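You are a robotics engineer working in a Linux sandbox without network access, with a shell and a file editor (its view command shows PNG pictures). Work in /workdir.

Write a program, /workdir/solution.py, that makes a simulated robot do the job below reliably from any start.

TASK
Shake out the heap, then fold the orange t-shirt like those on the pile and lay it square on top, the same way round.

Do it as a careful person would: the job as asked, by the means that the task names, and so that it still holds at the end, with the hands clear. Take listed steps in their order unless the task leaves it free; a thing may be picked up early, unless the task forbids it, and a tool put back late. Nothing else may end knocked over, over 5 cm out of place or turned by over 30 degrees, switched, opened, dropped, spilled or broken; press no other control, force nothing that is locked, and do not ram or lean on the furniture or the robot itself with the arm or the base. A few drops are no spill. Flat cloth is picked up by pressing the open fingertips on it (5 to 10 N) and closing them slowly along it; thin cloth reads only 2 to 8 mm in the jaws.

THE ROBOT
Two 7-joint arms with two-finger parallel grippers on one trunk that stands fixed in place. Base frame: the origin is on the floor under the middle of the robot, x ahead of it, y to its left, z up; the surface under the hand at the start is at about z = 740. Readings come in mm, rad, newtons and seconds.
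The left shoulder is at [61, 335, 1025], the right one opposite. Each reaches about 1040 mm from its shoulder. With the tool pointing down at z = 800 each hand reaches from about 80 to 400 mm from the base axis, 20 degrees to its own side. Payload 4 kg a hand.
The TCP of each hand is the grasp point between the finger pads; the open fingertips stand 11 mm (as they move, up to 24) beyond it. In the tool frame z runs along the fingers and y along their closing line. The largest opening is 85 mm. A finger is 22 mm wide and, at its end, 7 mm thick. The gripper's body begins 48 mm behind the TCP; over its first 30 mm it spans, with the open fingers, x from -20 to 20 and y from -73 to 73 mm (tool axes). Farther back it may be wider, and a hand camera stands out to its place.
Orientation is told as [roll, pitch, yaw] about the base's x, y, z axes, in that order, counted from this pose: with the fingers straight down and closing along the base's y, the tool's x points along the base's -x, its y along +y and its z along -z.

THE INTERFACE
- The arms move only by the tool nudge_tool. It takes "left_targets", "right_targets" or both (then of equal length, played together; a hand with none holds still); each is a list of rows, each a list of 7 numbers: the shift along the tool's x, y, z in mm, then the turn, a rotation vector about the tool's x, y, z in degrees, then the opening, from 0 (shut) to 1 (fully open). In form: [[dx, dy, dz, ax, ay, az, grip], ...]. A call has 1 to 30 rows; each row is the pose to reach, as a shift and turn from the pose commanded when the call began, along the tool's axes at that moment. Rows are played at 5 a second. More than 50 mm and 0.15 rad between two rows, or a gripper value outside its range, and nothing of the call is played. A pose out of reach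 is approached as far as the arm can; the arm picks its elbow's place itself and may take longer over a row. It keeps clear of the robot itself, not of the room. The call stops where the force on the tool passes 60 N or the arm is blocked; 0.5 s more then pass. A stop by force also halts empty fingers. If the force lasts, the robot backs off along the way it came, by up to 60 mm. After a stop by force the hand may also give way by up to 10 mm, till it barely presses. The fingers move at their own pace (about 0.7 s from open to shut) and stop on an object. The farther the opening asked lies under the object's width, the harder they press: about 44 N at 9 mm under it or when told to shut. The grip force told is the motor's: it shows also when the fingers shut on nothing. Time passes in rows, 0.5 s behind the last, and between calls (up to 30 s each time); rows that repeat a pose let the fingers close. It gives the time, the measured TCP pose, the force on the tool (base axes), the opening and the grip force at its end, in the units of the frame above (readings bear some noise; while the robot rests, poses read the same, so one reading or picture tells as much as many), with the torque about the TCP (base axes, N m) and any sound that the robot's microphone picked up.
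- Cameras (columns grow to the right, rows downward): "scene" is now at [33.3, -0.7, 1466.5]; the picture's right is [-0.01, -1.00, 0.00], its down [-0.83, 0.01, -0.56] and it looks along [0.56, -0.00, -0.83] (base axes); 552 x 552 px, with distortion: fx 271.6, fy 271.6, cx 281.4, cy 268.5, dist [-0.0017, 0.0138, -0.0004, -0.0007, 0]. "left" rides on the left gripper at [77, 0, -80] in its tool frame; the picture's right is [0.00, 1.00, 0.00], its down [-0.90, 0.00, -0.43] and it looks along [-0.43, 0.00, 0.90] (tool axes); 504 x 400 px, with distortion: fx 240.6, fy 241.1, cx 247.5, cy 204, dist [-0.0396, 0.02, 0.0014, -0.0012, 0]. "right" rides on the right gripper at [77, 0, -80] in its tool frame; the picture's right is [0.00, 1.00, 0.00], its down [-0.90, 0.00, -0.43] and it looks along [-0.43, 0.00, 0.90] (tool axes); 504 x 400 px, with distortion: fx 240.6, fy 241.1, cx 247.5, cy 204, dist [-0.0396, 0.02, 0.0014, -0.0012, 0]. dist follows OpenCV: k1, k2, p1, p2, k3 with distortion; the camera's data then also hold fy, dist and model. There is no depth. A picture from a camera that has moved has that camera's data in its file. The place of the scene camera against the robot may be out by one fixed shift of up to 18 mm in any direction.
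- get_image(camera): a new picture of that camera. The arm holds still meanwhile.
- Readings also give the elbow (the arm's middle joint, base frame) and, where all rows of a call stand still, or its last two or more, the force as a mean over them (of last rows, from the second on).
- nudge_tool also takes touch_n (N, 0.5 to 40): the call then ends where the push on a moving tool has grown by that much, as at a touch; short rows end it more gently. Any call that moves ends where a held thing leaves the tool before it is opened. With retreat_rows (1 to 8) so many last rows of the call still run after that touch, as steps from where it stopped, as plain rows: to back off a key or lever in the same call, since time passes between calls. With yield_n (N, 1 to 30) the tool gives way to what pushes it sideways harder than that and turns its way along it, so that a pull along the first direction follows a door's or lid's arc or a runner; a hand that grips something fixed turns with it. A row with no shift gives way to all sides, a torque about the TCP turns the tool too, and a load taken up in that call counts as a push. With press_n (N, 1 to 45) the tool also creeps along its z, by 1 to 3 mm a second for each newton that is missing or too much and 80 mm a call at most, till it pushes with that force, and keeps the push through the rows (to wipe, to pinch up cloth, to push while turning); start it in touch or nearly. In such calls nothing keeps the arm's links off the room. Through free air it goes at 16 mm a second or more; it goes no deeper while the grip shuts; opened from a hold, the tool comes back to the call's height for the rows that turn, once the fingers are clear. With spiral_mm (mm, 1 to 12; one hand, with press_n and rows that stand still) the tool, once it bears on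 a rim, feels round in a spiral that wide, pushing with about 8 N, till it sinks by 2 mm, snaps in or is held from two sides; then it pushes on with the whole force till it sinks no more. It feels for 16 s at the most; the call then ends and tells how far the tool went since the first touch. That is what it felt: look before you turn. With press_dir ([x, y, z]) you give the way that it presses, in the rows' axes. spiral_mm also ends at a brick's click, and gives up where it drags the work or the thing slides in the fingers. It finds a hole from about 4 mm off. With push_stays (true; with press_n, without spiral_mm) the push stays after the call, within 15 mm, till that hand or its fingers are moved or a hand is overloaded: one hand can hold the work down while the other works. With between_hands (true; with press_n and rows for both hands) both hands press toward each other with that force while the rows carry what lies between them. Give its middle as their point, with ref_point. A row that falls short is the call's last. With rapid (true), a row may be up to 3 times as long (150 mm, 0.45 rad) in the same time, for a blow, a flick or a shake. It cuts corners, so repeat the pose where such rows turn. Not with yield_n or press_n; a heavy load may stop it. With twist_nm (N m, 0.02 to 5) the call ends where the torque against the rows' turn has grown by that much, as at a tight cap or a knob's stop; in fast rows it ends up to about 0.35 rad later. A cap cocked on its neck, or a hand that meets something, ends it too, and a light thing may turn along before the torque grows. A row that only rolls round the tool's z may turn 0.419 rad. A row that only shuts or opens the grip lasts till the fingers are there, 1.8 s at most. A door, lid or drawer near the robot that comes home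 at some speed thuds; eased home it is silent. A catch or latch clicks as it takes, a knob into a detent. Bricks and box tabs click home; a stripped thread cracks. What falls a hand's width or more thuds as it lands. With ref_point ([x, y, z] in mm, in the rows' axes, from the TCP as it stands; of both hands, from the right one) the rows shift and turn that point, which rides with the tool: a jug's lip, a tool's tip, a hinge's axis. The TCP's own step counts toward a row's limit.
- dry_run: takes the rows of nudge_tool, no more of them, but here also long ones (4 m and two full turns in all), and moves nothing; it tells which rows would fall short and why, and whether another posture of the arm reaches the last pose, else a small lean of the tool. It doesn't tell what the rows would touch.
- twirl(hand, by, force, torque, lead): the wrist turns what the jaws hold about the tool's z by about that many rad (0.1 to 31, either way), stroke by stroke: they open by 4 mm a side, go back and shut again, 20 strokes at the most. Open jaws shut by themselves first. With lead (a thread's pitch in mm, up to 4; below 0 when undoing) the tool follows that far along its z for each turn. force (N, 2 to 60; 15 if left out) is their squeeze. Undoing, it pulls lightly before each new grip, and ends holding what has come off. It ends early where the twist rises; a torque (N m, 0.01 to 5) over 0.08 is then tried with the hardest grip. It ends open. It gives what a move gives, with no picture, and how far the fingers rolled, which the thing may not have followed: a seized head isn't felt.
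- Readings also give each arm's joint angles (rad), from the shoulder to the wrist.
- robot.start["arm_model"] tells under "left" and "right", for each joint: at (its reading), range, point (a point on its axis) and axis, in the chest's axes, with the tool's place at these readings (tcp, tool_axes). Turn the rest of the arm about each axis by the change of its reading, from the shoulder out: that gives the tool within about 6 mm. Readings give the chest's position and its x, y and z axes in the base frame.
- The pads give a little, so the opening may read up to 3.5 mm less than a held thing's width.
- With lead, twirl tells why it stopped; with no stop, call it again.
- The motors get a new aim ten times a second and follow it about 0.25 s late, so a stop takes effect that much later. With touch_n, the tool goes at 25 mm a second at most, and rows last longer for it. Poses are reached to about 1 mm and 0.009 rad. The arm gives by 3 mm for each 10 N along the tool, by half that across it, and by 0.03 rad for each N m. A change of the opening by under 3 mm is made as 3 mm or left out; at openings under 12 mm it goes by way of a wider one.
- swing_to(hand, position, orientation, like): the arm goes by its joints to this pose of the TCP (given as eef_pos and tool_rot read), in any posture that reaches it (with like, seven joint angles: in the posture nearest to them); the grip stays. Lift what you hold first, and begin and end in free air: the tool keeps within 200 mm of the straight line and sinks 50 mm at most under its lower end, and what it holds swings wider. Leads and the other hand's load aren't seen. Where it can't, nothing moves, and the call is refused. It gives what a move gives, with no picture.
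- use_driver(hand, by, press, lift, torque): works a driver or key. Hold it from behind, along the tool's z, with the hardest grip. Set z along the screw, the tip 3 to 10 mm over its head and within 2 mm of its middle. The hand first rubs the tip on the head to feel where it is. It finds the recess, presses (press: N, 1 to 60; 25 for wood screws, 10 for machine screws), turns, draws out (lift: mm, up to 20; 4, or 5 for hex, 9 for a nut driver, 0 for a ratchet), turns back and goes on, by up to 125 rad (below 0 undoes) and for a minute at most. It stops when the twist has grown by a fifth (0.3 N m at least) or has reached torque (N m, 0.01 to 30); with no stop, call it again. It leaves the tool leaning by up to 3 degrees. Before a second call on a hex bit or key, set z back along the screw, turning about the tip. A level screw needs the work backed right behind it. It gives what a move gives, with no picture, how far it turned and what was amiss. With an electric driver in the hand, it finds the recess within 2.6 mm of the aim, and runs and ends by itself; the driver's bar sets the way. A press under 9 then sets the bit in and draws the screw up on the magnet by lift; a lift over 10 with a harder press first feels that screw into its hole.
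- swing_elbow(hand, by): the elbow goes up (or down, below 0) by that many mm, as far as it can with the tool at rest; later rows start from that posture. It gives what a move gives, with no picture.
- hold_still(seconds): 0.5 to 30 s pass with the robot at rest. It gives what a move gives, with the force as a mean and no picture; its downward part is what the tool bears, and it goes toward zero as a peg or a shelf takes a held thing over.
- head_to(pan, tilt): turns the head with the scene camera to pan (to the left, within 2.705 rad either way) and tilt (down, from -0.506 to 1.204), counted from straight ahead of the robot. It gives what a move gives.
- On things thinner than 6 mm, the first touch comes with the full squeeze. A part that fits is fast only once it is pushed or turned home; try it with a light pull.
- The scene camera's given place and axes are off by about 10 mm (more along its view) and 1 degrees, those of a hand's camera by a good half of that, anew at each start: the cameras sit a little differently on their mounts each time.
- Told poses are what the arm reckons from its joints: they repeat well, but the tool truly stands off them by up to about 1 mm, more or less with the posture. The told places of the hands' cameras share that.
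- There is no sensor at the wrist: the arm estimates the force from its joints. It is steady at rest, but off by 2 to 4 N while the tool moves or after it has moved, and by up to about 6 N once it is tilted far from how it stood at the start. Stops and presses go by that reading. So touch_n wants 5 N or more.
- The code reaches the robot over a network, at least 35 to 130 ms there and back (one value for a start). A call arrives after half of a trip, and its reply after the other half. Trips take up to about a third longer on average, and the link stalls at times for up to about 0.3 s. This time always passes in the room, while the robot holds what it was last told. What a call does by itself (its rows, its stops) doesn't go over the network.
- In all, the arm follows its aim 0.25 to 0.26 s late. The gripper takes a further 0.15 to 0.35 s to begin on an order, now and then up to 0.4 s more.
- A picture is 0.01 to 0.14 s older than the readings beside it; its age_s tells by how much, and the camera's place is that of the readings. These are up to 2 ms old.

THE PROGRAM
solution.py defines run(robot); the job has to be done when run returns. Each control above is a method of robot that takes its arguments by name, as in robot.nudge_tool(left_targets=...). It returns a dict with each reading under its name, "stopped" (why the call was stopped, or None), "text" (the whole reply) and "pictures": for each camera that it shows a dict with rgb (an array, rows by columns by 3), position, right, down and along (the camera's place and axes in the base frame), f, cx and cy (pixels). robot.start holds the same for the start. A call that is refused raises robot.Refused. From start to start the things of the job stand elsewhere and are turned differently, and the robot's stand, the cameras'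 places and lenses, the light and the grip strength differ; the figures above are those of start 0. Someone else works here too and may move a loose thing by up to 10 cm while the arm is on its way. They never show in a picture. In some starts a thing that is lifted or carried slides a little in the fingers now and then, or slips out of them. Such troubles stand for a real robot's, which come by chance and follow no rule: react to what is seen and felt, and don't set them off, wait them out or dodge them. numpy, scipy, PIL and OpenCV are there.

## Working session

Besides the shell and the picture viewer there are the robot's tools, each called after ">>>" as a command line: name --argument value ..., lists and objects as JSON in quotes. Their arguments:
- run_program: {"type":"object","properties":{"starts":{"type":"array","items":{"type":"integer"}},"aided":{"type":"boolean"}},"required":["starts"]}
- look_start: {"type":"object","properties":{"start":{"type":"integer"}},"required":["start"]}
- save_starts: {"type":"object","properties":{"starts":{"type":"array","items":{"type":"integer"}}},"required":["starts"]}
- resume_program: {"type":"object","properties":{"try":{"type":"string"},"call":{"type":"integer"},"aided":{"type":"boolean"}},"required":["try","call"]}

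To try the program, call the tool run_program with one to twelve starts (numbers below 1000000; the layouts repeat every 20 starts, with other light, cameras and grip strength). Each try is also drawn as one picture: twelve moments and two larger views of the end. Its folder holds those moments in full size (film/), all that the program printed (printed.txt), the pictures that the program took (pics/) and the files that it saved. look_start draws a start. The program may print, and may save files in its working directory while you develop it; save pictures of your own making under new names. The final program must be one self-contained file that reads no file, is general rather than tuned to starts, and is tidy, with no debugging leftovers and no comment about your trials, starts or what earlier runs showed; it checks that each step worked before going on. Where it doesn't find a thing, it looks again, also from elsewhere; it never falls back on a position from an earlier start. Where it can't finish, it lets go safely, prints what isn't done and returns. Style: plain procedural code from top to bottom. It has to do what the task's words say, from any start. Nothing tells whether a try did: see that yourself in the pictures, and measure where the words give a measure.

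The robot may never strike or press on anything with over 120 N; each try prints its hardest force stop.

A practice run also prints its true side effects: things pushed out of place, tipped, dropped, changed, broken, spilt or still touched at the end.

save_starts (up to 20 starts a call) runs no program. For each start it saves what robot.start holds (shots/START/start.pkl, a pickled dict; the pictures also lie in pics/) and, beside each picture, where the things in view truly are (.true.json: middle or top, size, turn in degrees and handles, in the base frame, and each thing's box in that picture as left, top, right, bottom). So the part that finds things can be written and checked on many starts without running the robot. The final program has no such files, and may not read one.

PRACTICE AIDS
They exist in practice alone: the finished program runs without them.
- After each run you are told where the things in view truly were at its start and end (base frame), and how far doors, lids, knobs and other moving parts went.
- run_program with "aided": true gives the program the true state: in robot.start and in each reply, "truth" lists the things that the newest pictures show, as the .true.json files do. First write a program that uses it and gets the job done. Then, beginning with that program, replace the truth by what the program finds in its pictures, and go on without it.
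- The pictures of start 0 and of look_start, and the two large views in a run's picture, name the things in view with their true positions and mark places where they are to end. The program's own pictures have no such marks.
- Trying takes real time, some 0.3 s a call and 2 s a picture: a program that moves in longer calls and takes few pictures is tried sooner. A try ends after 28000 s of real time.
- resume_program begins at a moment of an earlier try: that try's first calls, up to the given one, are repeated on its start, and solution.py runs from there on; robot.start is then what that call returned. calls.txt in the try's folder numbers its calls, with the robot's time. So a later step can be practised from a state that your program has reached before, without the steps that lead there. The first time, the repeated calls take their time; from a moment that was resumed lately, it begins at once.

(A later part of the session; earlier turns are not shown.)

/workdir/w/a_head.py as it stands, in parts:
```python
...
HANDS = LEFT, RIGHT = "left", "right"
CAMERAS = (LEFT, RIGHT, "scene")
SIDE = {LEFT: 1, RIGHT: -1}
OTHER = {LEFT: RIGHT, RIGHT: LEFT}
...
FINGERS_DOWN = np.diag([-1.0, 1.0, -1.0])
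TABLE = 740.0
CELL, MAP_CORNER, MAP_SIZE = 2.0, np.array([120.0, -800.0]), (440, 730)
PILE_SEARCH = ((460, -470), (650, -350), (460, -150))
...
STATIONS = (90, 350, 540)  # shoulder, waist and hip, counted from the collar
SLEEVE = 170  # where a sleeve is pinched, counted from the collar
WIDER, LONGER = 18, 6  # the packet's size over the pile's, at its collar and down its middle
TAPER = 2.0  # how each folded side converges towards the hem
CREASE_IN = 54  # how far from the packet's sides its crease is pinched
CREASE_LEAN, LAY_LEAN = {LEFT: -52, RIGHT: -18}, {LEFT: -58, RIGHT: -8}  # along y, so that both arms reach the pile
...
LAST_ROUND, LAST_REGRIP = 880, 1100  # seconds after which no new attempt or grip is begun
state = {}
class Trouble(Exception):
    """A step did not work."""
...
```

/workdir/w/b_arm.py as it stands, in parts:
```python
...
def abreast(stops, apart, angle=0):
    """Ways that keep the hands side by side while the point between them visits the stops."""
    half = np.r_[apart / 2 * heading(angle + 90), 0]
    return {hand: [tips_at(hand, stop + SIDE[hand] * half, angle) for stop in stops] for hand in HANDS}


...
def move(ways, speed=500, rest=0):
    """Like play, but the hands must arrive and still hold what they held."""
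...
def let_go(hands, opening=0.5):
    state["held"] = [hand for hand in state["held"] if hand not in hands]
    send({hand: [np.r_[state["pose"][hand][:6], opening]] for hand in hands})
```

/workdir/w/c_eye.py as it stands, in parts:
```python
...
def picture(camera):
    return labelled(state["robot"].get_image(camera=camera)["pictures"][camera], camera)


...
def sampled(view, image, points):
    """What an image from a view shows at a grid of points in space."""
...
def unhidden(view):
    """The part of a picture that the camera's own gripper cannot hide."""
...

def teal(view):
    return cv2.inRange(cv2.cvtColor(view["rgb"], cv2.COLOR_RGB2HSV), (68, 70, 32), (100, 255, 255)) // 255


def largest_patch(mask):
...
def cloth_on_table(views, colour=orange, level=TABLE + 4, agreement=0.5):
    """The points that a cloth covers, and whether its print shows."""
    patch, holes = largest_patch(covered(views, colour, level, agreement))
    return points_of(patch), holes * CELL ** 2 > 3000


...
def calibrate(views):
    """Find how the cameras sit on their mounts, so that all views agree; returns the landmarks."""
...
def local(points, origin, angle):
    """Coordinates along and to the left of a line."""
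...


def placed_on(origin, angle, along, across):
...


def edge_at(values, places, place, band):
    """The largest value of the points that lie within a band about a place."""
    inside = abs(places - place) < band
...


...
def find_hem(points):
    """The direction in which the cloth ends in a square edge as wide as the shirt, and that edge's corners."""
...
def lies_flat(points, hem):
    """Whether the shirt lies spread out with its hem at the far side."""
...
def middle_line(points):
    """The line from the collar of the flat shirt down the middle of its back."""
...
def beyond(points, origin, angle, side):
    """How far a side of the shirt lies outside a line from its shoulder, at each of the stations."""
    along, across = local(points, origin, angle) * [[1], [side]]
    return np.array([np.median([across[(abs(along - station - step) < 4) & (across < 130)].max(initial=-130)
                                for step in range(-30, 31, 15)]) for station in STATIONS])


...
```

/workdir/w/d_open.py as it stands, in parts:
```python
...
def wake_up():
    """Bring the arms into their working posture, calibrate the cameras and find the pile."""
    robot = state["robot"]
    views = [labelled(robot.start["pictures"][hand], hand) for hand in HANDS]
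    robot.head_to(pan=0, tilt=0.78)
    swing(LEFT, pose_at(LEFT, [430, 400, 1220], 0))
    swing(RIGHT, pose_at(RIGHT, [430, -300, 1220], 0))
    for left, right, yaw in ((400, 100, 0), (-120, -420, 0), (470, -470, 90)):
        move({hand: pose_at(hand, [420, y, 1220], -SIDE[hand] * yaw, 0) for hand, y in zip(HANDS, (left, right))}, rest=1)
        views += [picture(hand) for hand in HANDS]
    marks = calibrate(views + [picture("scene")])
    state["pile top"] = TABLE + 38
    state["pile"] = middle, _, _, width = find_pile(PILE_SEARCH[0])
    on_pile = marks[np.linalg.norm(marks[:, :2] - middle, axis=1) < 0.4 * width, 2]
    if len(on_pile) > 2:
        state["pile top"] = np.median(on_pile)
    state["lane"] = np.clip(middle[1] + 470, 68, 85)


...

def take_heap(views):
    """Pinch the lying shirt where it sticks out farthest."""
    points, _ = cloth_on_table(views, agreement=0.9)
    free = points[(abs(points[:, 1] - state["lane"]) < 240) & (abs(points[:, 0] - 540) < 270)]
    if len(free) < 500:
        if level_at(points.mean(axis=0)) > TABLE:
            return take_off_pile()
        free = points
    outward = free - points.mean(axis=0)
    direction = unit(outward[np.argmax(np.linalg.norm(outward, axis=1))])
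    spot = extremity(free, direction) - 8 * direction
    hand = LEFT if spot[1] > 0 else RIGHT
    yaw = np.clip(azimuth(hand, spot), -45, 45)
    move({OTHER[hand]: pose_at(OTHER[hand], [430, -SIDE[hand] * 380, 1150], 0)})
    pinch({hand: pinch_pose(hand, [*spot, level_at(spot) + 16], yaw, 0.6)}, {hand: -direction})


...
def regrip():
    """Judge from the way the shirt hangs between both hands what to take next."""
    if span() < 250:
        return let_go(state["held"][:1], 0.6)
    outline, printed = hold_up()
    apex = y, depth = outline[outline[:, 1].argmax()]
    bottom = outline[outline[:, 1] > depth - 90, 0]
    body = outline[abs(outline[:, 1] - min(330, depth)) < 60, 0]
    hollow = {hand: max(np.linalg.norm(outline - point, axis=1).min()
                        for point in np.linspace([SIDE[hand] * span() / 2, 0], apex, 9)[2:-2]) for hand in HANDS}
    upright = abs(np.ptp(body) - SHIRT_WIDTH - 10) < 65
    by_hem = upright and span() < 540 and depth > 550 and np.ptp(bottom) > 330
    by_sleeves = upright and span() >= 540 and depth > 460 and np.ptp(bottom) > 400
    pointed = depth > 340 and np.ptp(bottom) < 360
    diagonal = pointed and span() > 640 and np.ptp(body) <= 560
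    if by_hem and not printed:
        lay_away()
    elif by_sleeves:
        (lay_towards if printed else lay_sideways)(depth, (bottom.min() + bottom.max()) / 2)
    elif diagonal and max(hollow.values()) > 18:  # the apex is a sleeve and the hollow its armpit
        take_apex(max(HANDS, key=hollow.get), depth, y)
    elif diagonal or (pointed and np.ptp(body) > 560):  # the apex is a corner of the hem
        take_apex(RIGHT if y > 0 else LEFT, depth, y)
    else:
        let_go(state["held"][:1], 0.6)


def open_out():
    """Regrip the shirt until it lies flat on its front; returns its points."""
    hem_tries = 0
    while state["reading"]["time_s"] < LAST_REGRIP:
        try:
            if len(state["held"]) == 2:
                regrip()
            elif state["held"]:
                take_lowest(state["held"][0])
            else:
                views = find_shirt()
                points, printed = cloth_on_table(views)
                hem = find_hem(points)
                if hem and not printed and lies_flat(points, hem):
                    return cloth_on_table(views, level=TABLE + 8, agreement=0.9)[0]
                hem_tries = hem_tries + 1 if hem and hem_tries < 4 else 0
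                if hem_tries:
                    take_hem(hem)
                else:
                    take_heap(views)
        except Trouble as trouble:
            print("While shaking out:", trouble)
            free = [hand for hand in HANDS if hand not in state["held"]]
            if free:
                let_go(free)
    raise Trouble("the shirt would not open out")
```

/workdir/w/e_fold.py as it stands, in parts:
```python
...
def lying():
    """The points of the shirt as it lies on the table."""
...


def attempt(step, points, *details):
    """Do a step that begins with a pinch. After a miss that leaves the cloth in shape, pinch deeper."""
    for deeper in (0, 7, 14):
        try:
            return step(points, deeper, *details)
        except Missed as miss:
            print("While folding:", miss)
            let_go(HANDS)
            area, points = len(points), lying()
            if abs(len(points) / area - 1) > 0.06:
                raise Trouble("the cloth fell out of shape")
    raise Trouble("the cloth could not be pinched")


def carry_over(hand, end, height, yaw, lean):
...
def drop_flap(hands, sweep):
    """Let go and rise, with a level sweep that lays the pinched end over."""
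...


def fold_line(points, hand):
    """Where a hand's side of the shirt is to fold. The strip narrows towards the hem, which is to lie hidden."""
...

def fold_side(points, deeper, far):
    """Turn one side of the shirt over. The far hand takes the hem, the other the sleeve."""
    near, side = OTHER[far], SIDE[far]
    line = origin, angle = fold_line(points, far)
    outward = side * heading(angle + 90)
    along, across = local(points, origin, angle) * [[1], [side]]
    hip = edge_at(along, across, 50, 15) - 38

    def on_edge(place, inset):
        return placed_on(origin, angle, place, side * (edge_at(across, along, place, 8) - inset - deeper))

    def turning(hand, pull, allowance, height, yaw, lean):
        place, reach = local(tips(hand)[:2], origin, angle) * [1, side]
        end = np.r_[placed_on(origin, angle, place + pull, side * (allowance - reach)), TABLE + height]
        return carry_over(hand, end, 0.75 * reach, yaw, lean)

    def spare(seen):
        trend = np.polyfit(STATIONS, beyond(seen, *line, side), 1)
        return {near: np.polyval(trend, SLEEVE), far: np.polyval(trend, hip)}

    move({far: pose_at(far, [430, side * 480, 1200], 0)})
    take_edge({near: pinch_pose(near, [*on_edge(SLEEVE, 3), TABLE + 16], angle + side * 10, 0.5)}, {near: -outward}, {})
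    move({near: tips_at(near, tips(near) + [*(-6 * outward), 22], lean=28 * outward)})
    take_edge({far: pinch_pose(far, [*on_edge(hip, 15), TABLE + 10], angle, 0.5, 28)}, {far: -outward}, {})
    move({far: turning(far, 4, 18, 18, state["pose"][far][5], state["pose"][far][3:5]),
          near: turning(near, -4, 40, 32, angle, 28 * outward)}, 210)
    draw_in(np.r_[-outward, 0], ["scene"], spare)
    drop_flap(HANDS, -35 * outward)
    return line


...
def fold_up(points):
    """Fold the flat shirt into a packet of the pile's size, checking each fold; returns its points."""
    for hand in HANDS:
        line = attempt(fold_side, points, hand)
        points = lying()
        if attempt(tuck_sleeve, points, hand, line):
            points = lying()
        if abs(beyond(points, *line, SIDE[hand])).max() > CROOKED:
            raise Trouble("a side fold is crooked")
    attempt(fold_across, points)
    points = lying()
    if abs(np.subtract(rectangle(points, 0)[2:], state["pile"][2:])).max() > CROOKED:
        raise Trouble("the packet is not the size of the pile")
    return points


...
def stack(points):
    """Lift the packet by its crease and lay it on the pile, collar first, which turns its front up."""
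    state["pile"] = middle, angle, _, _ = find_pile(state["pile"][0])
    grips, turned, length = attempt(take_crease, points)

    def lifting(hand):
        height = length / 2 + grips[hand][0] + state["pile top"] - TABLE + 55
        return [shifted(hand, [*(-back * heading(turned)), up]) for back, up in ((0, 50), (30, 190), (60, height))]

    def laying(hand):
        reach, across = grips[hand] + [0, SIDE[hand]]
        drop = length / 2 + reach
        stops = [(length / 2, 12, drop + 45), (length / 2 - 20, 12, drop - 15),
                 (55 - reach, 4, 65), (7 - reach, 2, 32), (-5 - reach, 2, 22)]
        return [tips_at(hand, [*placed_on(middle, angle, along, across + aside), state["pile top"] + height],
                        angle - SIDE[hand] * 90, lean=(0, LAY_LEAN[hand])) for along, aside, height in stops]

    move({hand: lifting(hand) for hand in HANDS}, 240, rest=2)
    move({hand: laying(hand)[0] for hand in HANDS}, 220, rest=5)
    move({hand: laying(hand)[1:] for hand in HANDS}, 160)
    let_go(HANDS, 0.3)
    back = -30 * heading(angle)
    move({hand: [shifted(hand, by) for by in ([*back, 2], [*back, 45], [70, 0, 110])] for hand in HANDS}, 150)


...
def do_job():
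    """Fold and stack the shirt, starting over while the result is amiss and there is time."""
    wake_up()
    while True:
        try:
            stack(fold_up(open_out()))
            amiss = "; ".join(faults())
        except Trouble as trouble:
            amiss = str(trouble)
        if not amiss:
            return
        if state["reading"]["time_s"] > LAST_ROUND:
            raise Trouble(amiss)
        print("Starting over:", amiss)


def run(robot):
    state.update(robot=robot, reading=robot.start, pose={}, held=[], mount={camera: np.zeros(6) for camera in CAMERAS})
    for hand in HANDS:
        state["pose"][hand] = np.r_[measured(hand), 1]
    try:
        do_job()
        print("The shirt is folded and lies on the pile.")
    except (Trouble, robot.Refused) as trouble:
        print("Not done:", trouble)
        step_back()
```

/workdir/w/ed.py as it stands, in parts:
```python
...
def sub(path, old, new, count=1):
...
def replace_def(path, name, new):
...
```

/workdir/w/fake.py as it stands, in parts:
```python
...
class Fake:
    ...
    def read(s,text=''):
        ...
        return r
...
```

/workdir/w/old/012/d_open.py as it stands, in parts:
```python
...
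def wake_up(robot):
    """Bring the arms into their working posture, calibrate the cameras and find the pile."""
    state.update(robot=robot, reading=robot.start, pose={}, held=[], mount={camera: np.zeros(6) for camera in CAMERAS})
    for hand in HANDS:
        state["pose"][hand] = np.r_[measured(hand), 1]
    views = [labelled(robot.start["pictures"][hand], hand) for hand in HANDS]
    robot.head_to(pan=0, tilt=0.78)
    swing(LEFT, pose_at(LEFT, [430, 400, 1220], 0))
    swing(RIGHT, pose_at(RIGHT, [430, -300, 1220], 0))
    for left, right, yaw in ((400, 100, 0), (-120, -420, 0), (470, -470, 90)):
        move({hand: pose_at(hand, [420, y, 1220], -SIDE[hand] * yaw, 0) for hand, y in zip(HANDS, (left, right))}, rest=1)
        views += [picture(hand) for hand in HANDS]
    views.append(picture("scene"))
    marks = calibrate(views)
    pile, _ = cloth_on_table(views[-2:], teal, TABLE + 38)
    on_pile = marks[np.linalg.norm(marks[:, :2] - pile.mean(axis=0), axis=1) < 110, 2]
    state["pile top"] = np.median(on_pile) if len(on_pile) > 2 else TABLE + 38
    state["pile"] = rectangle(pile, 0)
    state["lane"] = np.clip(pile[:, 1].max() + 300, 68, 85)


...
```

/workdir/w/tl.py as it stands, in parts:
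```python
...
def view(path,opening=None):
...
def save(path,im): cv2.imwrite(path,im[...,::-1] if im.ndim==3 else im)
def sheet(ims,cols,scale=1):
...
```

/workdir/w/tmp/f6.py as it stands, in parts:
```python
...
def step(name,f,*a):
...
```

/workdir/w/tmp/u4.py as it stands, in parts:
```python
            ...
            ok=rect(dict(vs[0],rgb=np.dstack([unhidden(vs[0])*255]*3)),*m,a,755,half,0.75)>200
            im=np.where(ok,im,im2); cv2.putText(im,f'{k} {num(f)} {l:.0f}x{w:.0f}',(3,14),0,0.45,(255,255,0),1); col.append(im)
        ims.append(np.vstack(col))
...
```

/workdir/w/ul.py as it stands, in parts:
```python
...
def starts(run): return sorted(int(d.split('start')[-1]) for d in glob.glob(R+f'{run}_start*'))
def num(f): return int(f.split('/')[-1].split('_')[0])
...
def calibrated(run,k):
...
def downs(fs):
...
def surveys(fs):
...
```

View /workdir/w/tmp/o.png

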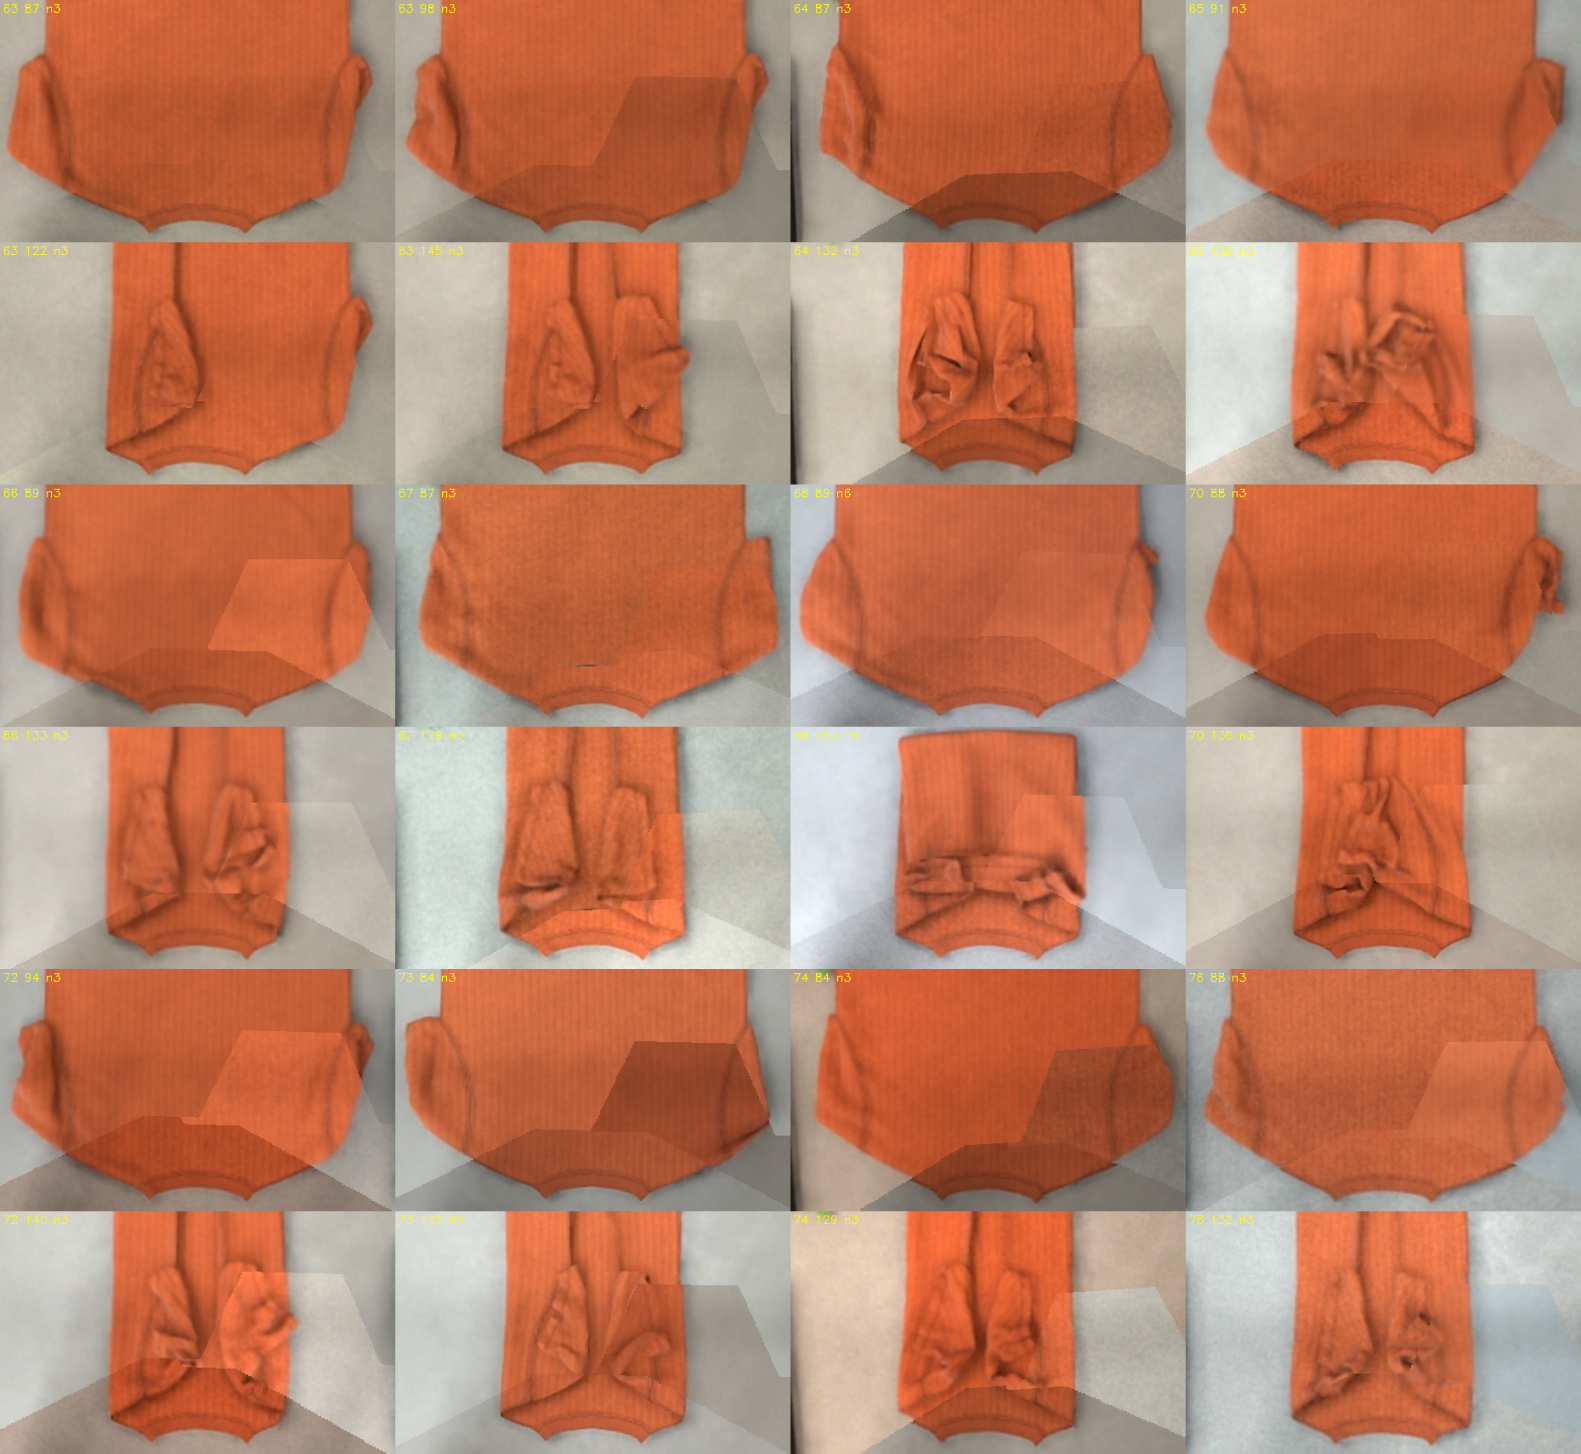

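View /workdir/w/tmp/o1.png

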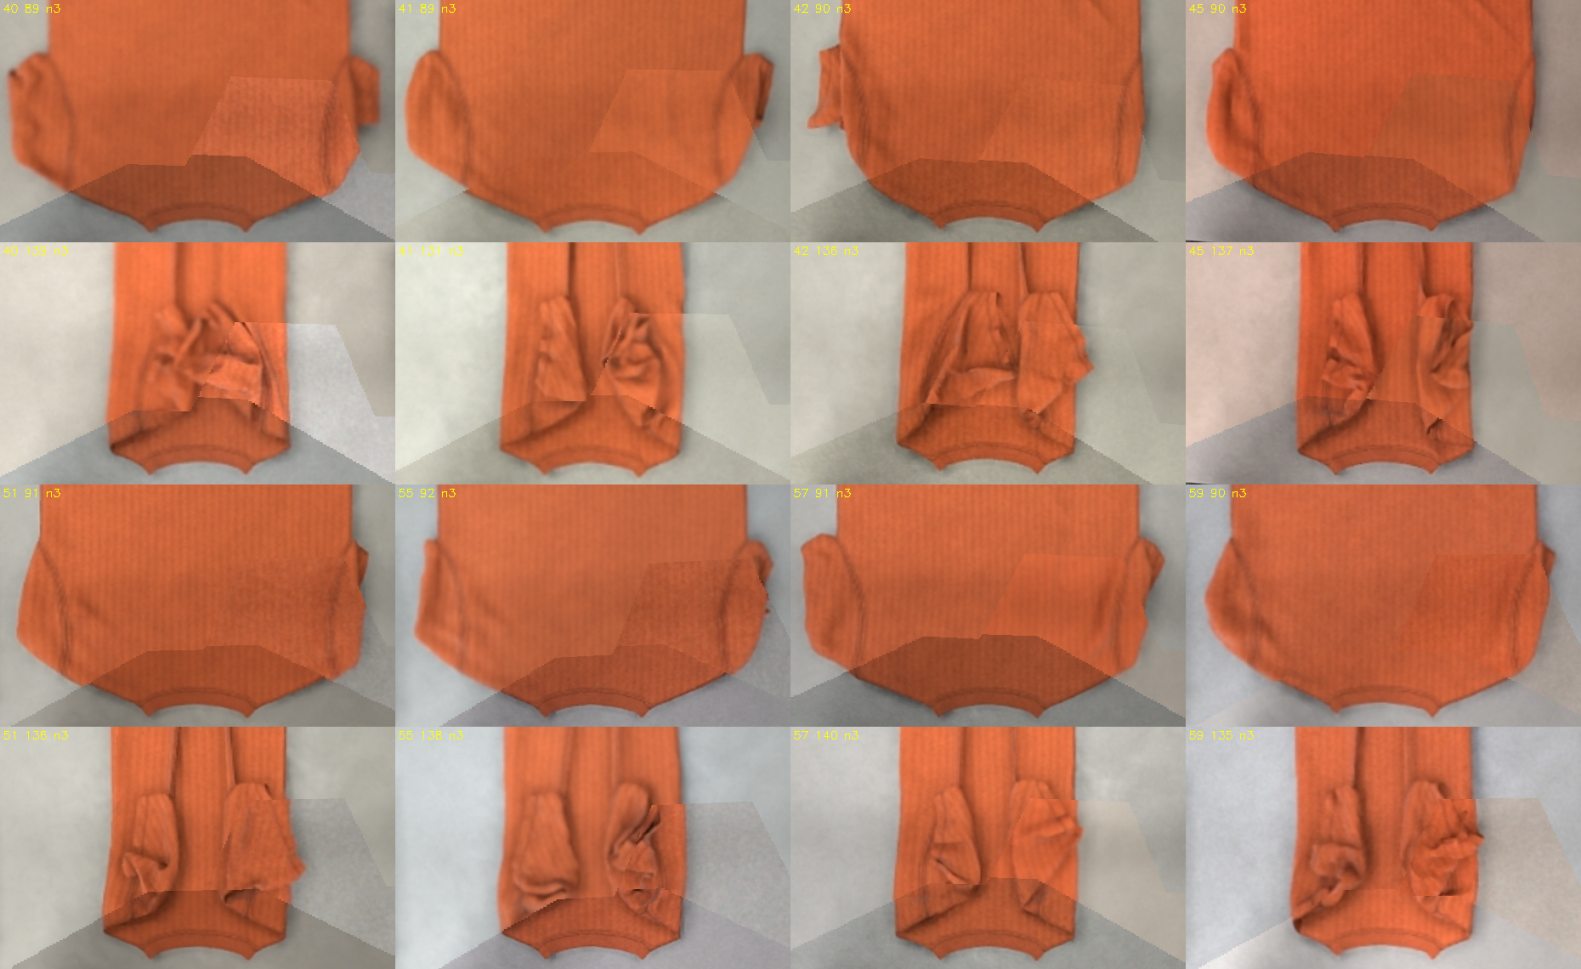

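```bash
cd /workdir/w; cat > tmp/u6.py <<'E'
import sys; sys.path.insert(0,'/workdir/w')
from ul import *
ims=[]
for run,k in [('015',k) for k in (80,81,82,83,84,85,87,88,90,91)]+[('014',k) for k in (63,65,67,70,73)]:
    fs=calibrated(run,k); S=surveys(fs); N={num(f):f for f in fs}
    for i,s in enumerate(S):
        vs=[view(x,0) for x in s]
        try: pts,pr=cloth_on_table(vs)
        except Exception: continue
        hem=find_hem(pts)
        if not(hem and not pr and lies_flat(pts,hem)): continue
        f=[f for f in fs if num(f)<num(s[0])][-1]
        if f in S[i-1]: continue
        v=view(f,0)
        ys,d=np.meshgrid(np.arange(330,-330,-1.5),np.arange(330,700,1.5))
        im=sampled(v,v['rgb'],np.dstack([np.full(ys.shape,660),ys,1410-d])).copy()
        im=np.uint8(np.clip(im*(165/np.median(im[50:100,180:260,0])),0,255))
        cv2.putText(im,f'{k} {num(f)}',(3,14),0,0.45,(255,255,0),1); ims.append(im)
save('tmp/o1.png',sheet(ims,4))
E
python3 tmp/u6.py
```

```text
(no output)
```

View /workdir/w/tmp/o1.png

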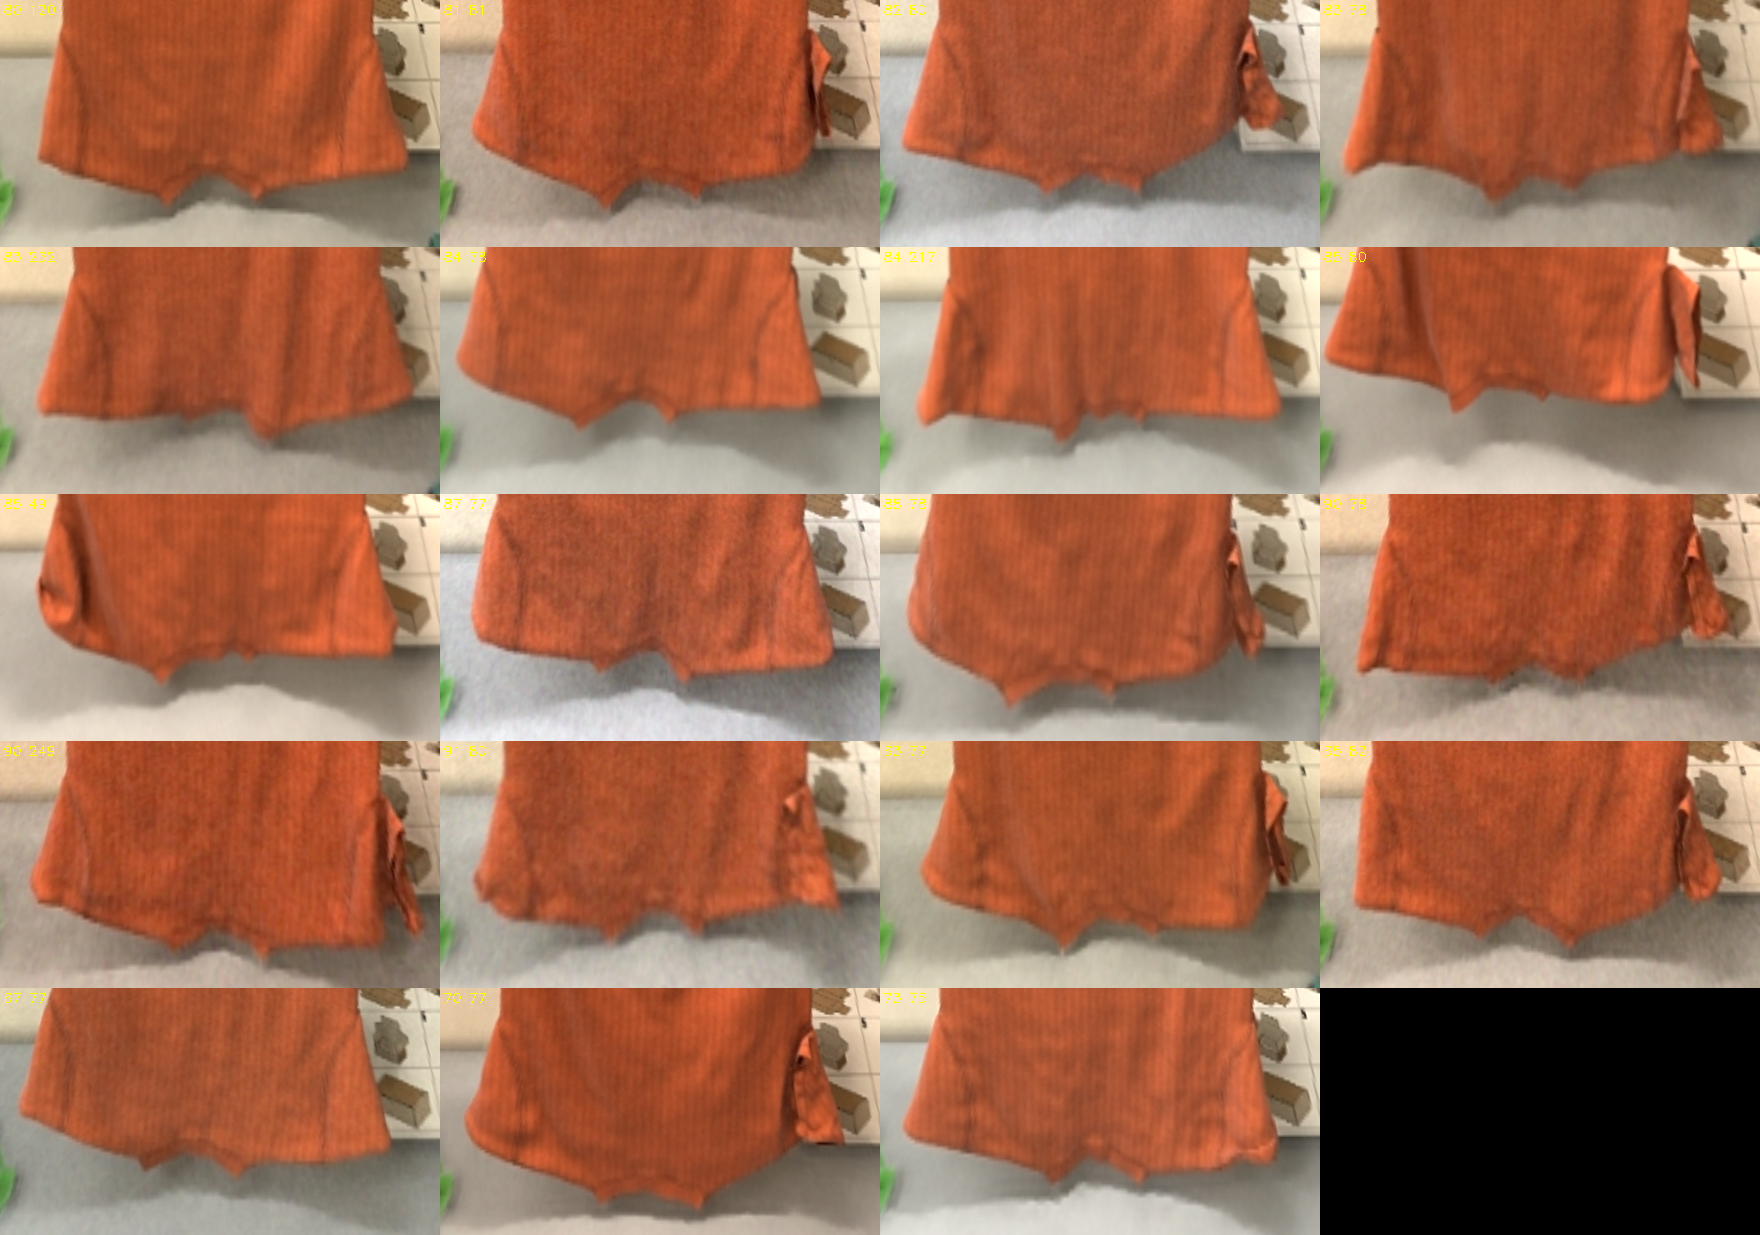

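```bash
cd /workdir/w; mkdir -p old/015; cp a_head.py b_arm.py c_eye.py d_open.py e_fold.py old/015/
cat > tmp/u7.py <<'E'
import sys; sys.path.insert(0,'/workdir/w')
from ul import *
from scipy.stats import theilslopes
print('stations',list(range(70,250,15)))
for run in ('013','014','015'):
  for k in starts(run):
    if k==86: continue
    fs=calibrated(run,k); S=surveys(fs)
    for i,s in enumerate(S):
        vs=[view(x,0) for x in s]
        try: pts,pr=cloth_on_table(vs)
        except Exception: continue
        hem=find_hem(pts)
        if not(hem and not pr and lies_flat(pts,hem)): continue
        pts=cloth_on_table(vs,level=748,agreement=0.9)[0]; m,a=middle_line(pts); al,ac=local(pts,m,a)
        print(run,k,num(s[2]),*['%s %s'%(n,' '.join('%3d'%edge_at(sd*ac,al,st,8) for st in range(70,250,15))) for n,sd in (('L',1),('| R',-1))])
E
python3 tmp/u7.py
```

```text
stations [70, 85, 100, 115, 130, 145, 160, 175, 190, 205, 220, 235]
013 40 89 L 220 239 255 280 284 284 283 285 285 288 290 291 | R 218 224 230 233 243 248 256 281 281 282 282 282
013 41 89 L 214 240 262 282 288 290 290 286 286 286 284 280 | R 211 223 231 233 239 243 259 263 265 267 273 275
013 42 90 L 186 198 206 211 216 221 280 280 267 265 265 264 | R 222 230 234 235 238 239 242 243 242 243 242 241
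013 44 139 L 174 198 218 235 249 257 257 254 254 253 253 253 | R 213 227 231 236 246 252 254 251 245 237 232 226
013 45 90 L 214 235 255 262 269 273 272 270 271 270 269 266 | R 207 212 213 216 222 227 230 231 233 234 235 235
013 47 165 L 224 248 276 279 279 280 276 275 275 273 272 270 | R 240 261 285 302 306 298 285 281 277 270 262 255
013 51 91 L 219 240 260 268 271 267 260 260 258 257 253 251 | R 228 242 243 245 247 248 250 251 251 256 260 263
013 52 89 L 191 210 229 241 250 251 256 258 259 259 258 251 | R 216 238 245 249 256 257 286 288 287 285 284 283
013 55 92 L 220 238 253 262 263 263 260 260 259 259 256 255 | R 224 235 241 244 247 248 268 268 267 268 275 277
013 57 91 L 227 253 268 276 277 279 277 280 282 282 281 283 | R 216 227 231 233 238 240 243 245 254 260 268 273
013 59 90 L 199 218 236 248 258 264 264 261 261 257 253 249 | R 222 229 233 235 237 243 247 249 250 252 258 264
014 63 87 L 226 246 267 291 295 294 290 290 285 283 280 276 | R 223 227 230 234 237 239 244 244 253 261 267 268
014 63 98 L 227 245 264 280 290 289 287 279 276 276 273 275 | R 224 229 231 233 238 240 245 247 253 262 268 271
014 64 87 L 193 212 231 253 262 263 263 262 258 257 256 252 | R 226 248 267 278 280 280 282 284 281 277 272 270
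014 65 91 L 208 233 251 261 263 267 267 265 261 259 259 256 | R 209 220 226 234 240 250 272 276 278 278 278 279
014 66 89 L 216 244 262 264 264 264 262 262 262 262 258 256 | R 227 243 249 255 257 259 265 265 267 267 267 267
014 67 87 L 203 230 253 260 261 261 258 259 254 253 252 251 | R 233 254 279 286 286 285 284 283 281 278 277 277
014 68 89 L 219 242 270 286 290 291 289 285 284 280 272 266 | R 225 235 239 241 246 252 254 255 257 257 253 260
014 70 88 L 211 235 259 269 275 275 273 271 269 265 263 259 | R 196 210 220 228 232 236 278 278 268 272 276 276
014 72 94 L 213 233 252 270 288 288 285 279 274 266 267 273 | R 216 224 227 233 238 240 246 249 255 262 266 272
014 73 84 L 212 234 254 266 274 279 279 277 281 281 284 284 | R 217 237 255 269 274 274 270 268 266 261 259 255
014 74 84 L 202 223 244 265 269 269 266 261 262 262 260 259 | R 221 246 271 282 286 287 289 289 286 281 274 269
014 76 88 L 204 229 245 264 272 272 269 265 258 256 253 251 | R 229 248 260 270 275 277 275 276 276 273 271 264
014 78 152 L 195 221 249 267 277 277 277 273 271 275 283 283 | R 224 234 248 296 304 304 302 296 296 292 292 286
015 80 129 L 235 252 264 268 271 273 275 275 276 274 272 267 | R 218 236 247 259 267 268 266 266 266 265 261 261
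015 81 92 L 211 229 253 271 281 281 277 275 267 257 255 253 | R 226 236 242 242 244 246 264 264 264 270 274 276
015 82 91 L 229 257 283 295 295 293 289 289 283 280 276 274 | R 204 214 222 232 240 246 270 276 279 281 281 281
015 83 87 L 214 240 262 282 286 286 283 281 279 275 271 266 | R 213 221 229 233 235 258 258 252 254 260 262 267
015 83 240 L 220 244 265 281 283 283 285 280 280 278 275 273 | R 223 241 254 262 272 277 277 279 279 275 270 266
015 84 87 L 202 223 236 245 249 258 261 261 260 259 258 254 | R 227 245 260 277 285 284 284 278 278 275 274 268
015 84 225 L 221 247 269 285 285 280 280 278 276 272 270 268 | R 228 252 268 268 267 265 263 263 261 261 259 261
015 85 89 L 204 224 251 273 274 271 270 269 268 266 263 262 | R 221 231 240 247 286 285 284 280 279 280 280 281
015 85 499 L 214 236 251 255 266 274 275 275 274 274 277 281 | R 216 233 261 282 288 288 285 285 282 278 279 279
015 87 87 L 212 232 253 280 281 281 280 280 279 278 276 275 | R 228 249 265 276 283 287 286 282 271 270 267 267
015 88 87 L 190 205 217 226 234 239 245 250 257 257 258 258 | R 221 231 234 244 249 257 260 267 269 271 276 281
015 90 87 L 222 247 265 271 275 275 273 274 274 270 266 262 | R 193 215 228 238 254 300 300 290 287 287 285 285
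015 90 258 L 214 236 261 277 293 297 296 298 298 297 295 293 | R 211 223 228 232 232 235 237 237 242 246 252 263
015 91 91 L 219 239 251 263 267 269 269 269 269 265 263 255 | R 216 234 250 264 280 286 286 276 266 256 256 264
```

```bash
cd /workdir/w; python3 - <<'E'
from ed import *
sub('a_head.py','TABLE = 740.0\n','TABLE, TABLE_COLOUR = 740.0, np.array([145.0, 140.0, 133.0])\n')
sub('a_head.py','SLEEVE = 170  # where a sleeve is pinched, counted from the collar\n','SLEEVE_TOP, SLEEVE = 108, 170  # where a sleeve begins and where it is pinched, counted from the collar\n')
sub('a_head.py','WIDER, LONGER = 18, 6','WIDER, LONGER = 16, 6')
sub('a_head.py','CREASE_IN = 54','CREASE_IN = 56')
replace_def('c_eye.py','orange','''
def balance(views):
    """Find the gains that give the grey table the same colour in every camera."""
    middle = np.concatenate(np.meshgrid(np.arange(280, 850, 10), np.arange(-200, 300, 10), TABLE), axis=2)
    for camera in CAMERAS:
        pixels = 1.0 + np.vstack([sampled(view, view["rgb"], middle)[sampled(view, unhidden(view), middle) > 0]
                                  for view in views if view["camera"] == camera])
        brightness = pixels.mean(axis=1, keepdims=True)
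        state["gain"][camera] = TABLE_COLOUR / (np.median(pixels / brightness, axis=0) * np.median(brightness))


def coloured(view, hues, saturation):
    """The pixels within a range of hues that are at least so saturated, once the camera's cast is taken out."""
    hsv = cv2.cvtColor(np.float32(view["rgb"] * state["gain"][view["camera"]]), cv2.COLOR_RGB2HSV)
    return cv2.inRange(hsv, (hues[0], saturation, 30), (hues[1], 1, 999)) // 255


def orange(view):
    return coloured(view, (3, 27), 0.49)
''')
replace_def('c_eye.py','teal','''
def teal(view):
    return coloured(view, (135, 201), 0.27)
''')
sub('d_open.py','''    marks = calibrate(views + [picture("scene")])
''','''    views.append(picture("scene"))
    balance(views)
    marks = calibrate(views)
''')
sub('d_open.py','''    else:
        let_go(state["held"][:1], 0.6)
''','''    else:  # one end is let fall over the middle of the table, where it can sweep nothing along
        move(abreast([[660, 0, 1410]], 260))
        let_go(state["held"][:1], 0.6)
''')
sub('d_open.py','''    hem_tries = 0
    while state["reading"]["time_s"] < LAST_REGRIP:
''','''    hem_tries = setbacks = 0
    while state["reading"]["time_s"] < LAST_REGRIP and setbacks < 8:
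''')
sub('d_open.py','''                    take_heap(views)
        except Trouble as trouble:
            print("While shaking out:", trouble)
''','''                    take_heap(views)
            setbacks = 0
        except Trouble as trouble:
            print("While shaking out:", trouble)
            setbacks += 1
''')
replace_def('e_fold.py','attempt','''
def attempt(step, points, *details):
    """Do a step that begins with a pinch, again and deeper after a miss. A slip that changed the shape ends it."""
    for deeper in (0, 7, 14):
        try:
            return step(points, deeper, *details)
        except Missed as miss:
            print("While folding:", miss)
            let_go(HANDS)
            area, points = len(points), lying()
            if abs(len(points) / area - 1) > 0.06:
                return None
    raise Trouble("the cloth could not be pinched")
''')
sub('e_fold.py','''def fold_side(points, deeper, far):
    """Turn one side of the shirt over. The far hand takes the hem, the other the sleeve."""
    near, side = OTHER[far], SIDE[far]
    line = origin, angle = fold_line(points, far)
''','''def fold_side(points, deeper, far, line):
    """Turn one side of the shirt over a line. The far hand takes the hem, the other the sleeve."""
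    near, side = OTHER[far], SIDE[far]
    origin, angle = line
''')
sub('e_fold.py','''
    def on_edge(place, inset):
        return placed_on(origin, angle, place, side * (edge_at(across, along, place, 8) - inset - deeper))
''','''    top, middle = (edge_at(across, along, place, 8) for place in (SLEEVE_TOP, SLEEVE))
    root = min(middle, top + 7)  # what sticks out farther than the sleeve's top is its loose end
    sleeve = placed_on(origin, angle, SLEEVE, side * (root - 3 - deeper))
    hem = placed_on(origin, angle, hip, side * (edge_at(across, along, hip, 8) - 15 - deeper))
''')
sub('e_fold.py','[*on_edge(SLEEVE, 3), TABLE + 16]','[*sleeve, TABLE + 16]')
sub('e_fold.py','[*on_edge(hip, 15), TABLE + 10]','[*hem, TABLE + 10]')
sub('e_fold.py','''    drop_flap(HANDS, -35 * outward)
    return line
''','''    drop_flap(HANDS, -35 * outward)
''')
sub('e_fold.py','''        line = attempt(fold_side, points, hand)
''','''        line = fold_line(points, hand)
        attempt(fold_side, points, hand, line)
''')
sub('e_fold.py','''    grips, turned, length = attempt(take_crease, points)
''','''    hold = attempt(take_crease, points)
    if not hold:
        raise Trouble("the packet fell out of shape")
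    grips, turned, length = hold
''')
sub('e_fold.py','''    while True:
        try:
            stack(fold_up(open_out()))
''','''    while True:
        flat = open_out()
        try:
            stack(fold_up(flat))
''')
sub('e_fold.py','pose={}, held=[], mount={camera: np.zeros(6) for camera in CAMERAS})','pose={}, held=[], gain={},\n                 mount={camera: np.zeros(6) for camera in CAMERAS})')
E
cat > tmp/u8.py <<'E'
# old against new masks, also under artificial casts
import sys; sys.path.insert(0,'/workdir/w')
from ul import *
O={}; exec(''.join(open('/workdir/w/old/015/'+f).read() for f in 'a_head.py b_arm.py c_eye.py d_open.py e_fold.py'.split()),O)
rng=np.random.default_rng(0)
def measure(L,fs,tint=None):
    def vw(f,o=0):
        v=view(f,o)
        if tint: v['rgb']=np.uint8(np.clip(v['rgb']*tint[v['camera']],0,255))
        return v
    if tint: balance([vw(f,85 if num(f)==0 else 0) for f in fs[:10] if not f.endswith('000_scene.png')])
    D=downs(fs); S=surveys(fs); out=[]
    try:
        out+=L['rectangle'](L['cloth_on_table']([vw(D[0])],L['teal'],779)[0],0)[2:]
        out.append(L['covered']([vw(f) for f in S[0]],L['orange'],748,0.9).sum()/250)
        out+=L['rectangle'](L['cloth_on_table']([vw(f) for f in S[-1]],level=748,agreement=0.9)[0],0)[2:]
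        p,pr=L['cloth_on_table']([vw(D[-1])],level=799); out+=[*L['rectangle'](p,0)[2:],pr]
    except Exception as e: pass
    return ' '.join('%3.0f'%x for x in out)
for run,ks in (('015',starts('015')),('014',(72,74,76)),('013',(44,45,59))):
  for k in ks:
    fs=calibrated(run,k); O['state']['mount']=state['mount']
    a=measure(O,fs); b=measure(g,fs); gain=' '.join('%.2f'%x for x in state['gain']['scene'])
    c=measure(g,fs,{c:np.exp(rng.uniform(-.25,.25,3)+rng.uniform(-.5,.25)) for c in CAMERAS})
    print(k,a,'|',b,'|',c,'|',gain)
E
python3 tmp/u8.py
```

```text
80 354 272  34 361 283 372 276   1 | 352 271  33 362 283 372 277   1 | 352 271  33 361 283 372 276   1 | 1.20 1.22 1.30
81 350 271  34 361 280 367 271   1 | 350 271  33 359 278 367 271   1 | 350 271  33 359 278 367 271   1 | 1.31 1.39 1.45
82 349 270  33 360 272 371 282   1 | 348 269  34 360 272 374 282   1 | 348 270  34 360 272 374 282   1 | 1.30 1.26 1.20
83 352 272  34 361 275 365 274   1 | 351 270  33 358 274 367 274   1 | 351 270  33 358 274 367 275   1 | 1.17 1.19 1.25
84 348 268  34 359 275 367 276   1 | 349 269  34 359 276 367 274   1 | 349 269  34 359 276 367 274   1 | 1.17 1.14 1.16
85 346 268  33 361 274 355 272   1 | 349 270  33 360 274 354 272   1 | 349 270  33 360 274 354 272   1 | 1.16 1.19 1.22
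86 350 269  11 | 350 269  33 214 214 200 218   0 | 351 271  33 213 214 200 218   0 | 1.09 0.79 0.66
87 347 266  34 349 267 351 268   1 | 347 266  34 350 269 351 268   1 | 347 266  34 350 268 351 268   1 | 1.14 1.10 1.03
88 349 269  33 358 279 361 267   1 | 349 269  33 358 279 361 267   1 | 349 269  33 358 279 361 267   1 | 0.92 0.91 0.91
89 346 268  33 349 274 353 277   1 | 346 268  34 349 274 352 277   1 | 346 268  34 349 274 352 277   1 | 1.08 1.01 0.98
90 347 268  34 692 260 359 267   1 | 347 268  34 692 260 359 267   1 | 347 266  34 691 260 359 267   1 | 1.23 1.31 1.37
91 350 271  33 356 279 365 283   1 | 350 271  33 356 279 364 283   1 | 351 271  33 356 279 365 284   1 | 1.21 1.20 1.21
72 350 271 176 285 184 360 261   1 | 350 271 175 253 126 360 262   1 | 350 271 175 253 126 361 262   1 | 1.29 1.41 1.49
74 347 265  34 286  98 352 264   1 | 348 269  34 285  97 350 260   1 | 348 268  34 285  97 350 259   1 | 1.32 1.32 1.34
76 351 272 180 285 144 364 270   1 | 351 271 183 198 240 366 273   1 | 351 271 183 253 234 366 273   1 | 1.01 0.96 0.92
44 346 266  36 349 275 207 187   0 | 346 269  35 347 275 202 183   0 | 346 269  35 348 275 202 183   0 | 1.37 1.43 1.51
45 345 264  34 344 296 347 292   1 | 350 266  34 344 296 347 290   1 | 350 268  34 344 296 348 290   1 | 1.10 1.11 1.08
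59 352 272  32 263 122 364 267   1 | 350 269  32 264 123 364 267   1 | 350 271  32 263 122 363 268   1 | 1.13 1.12 1.08
```

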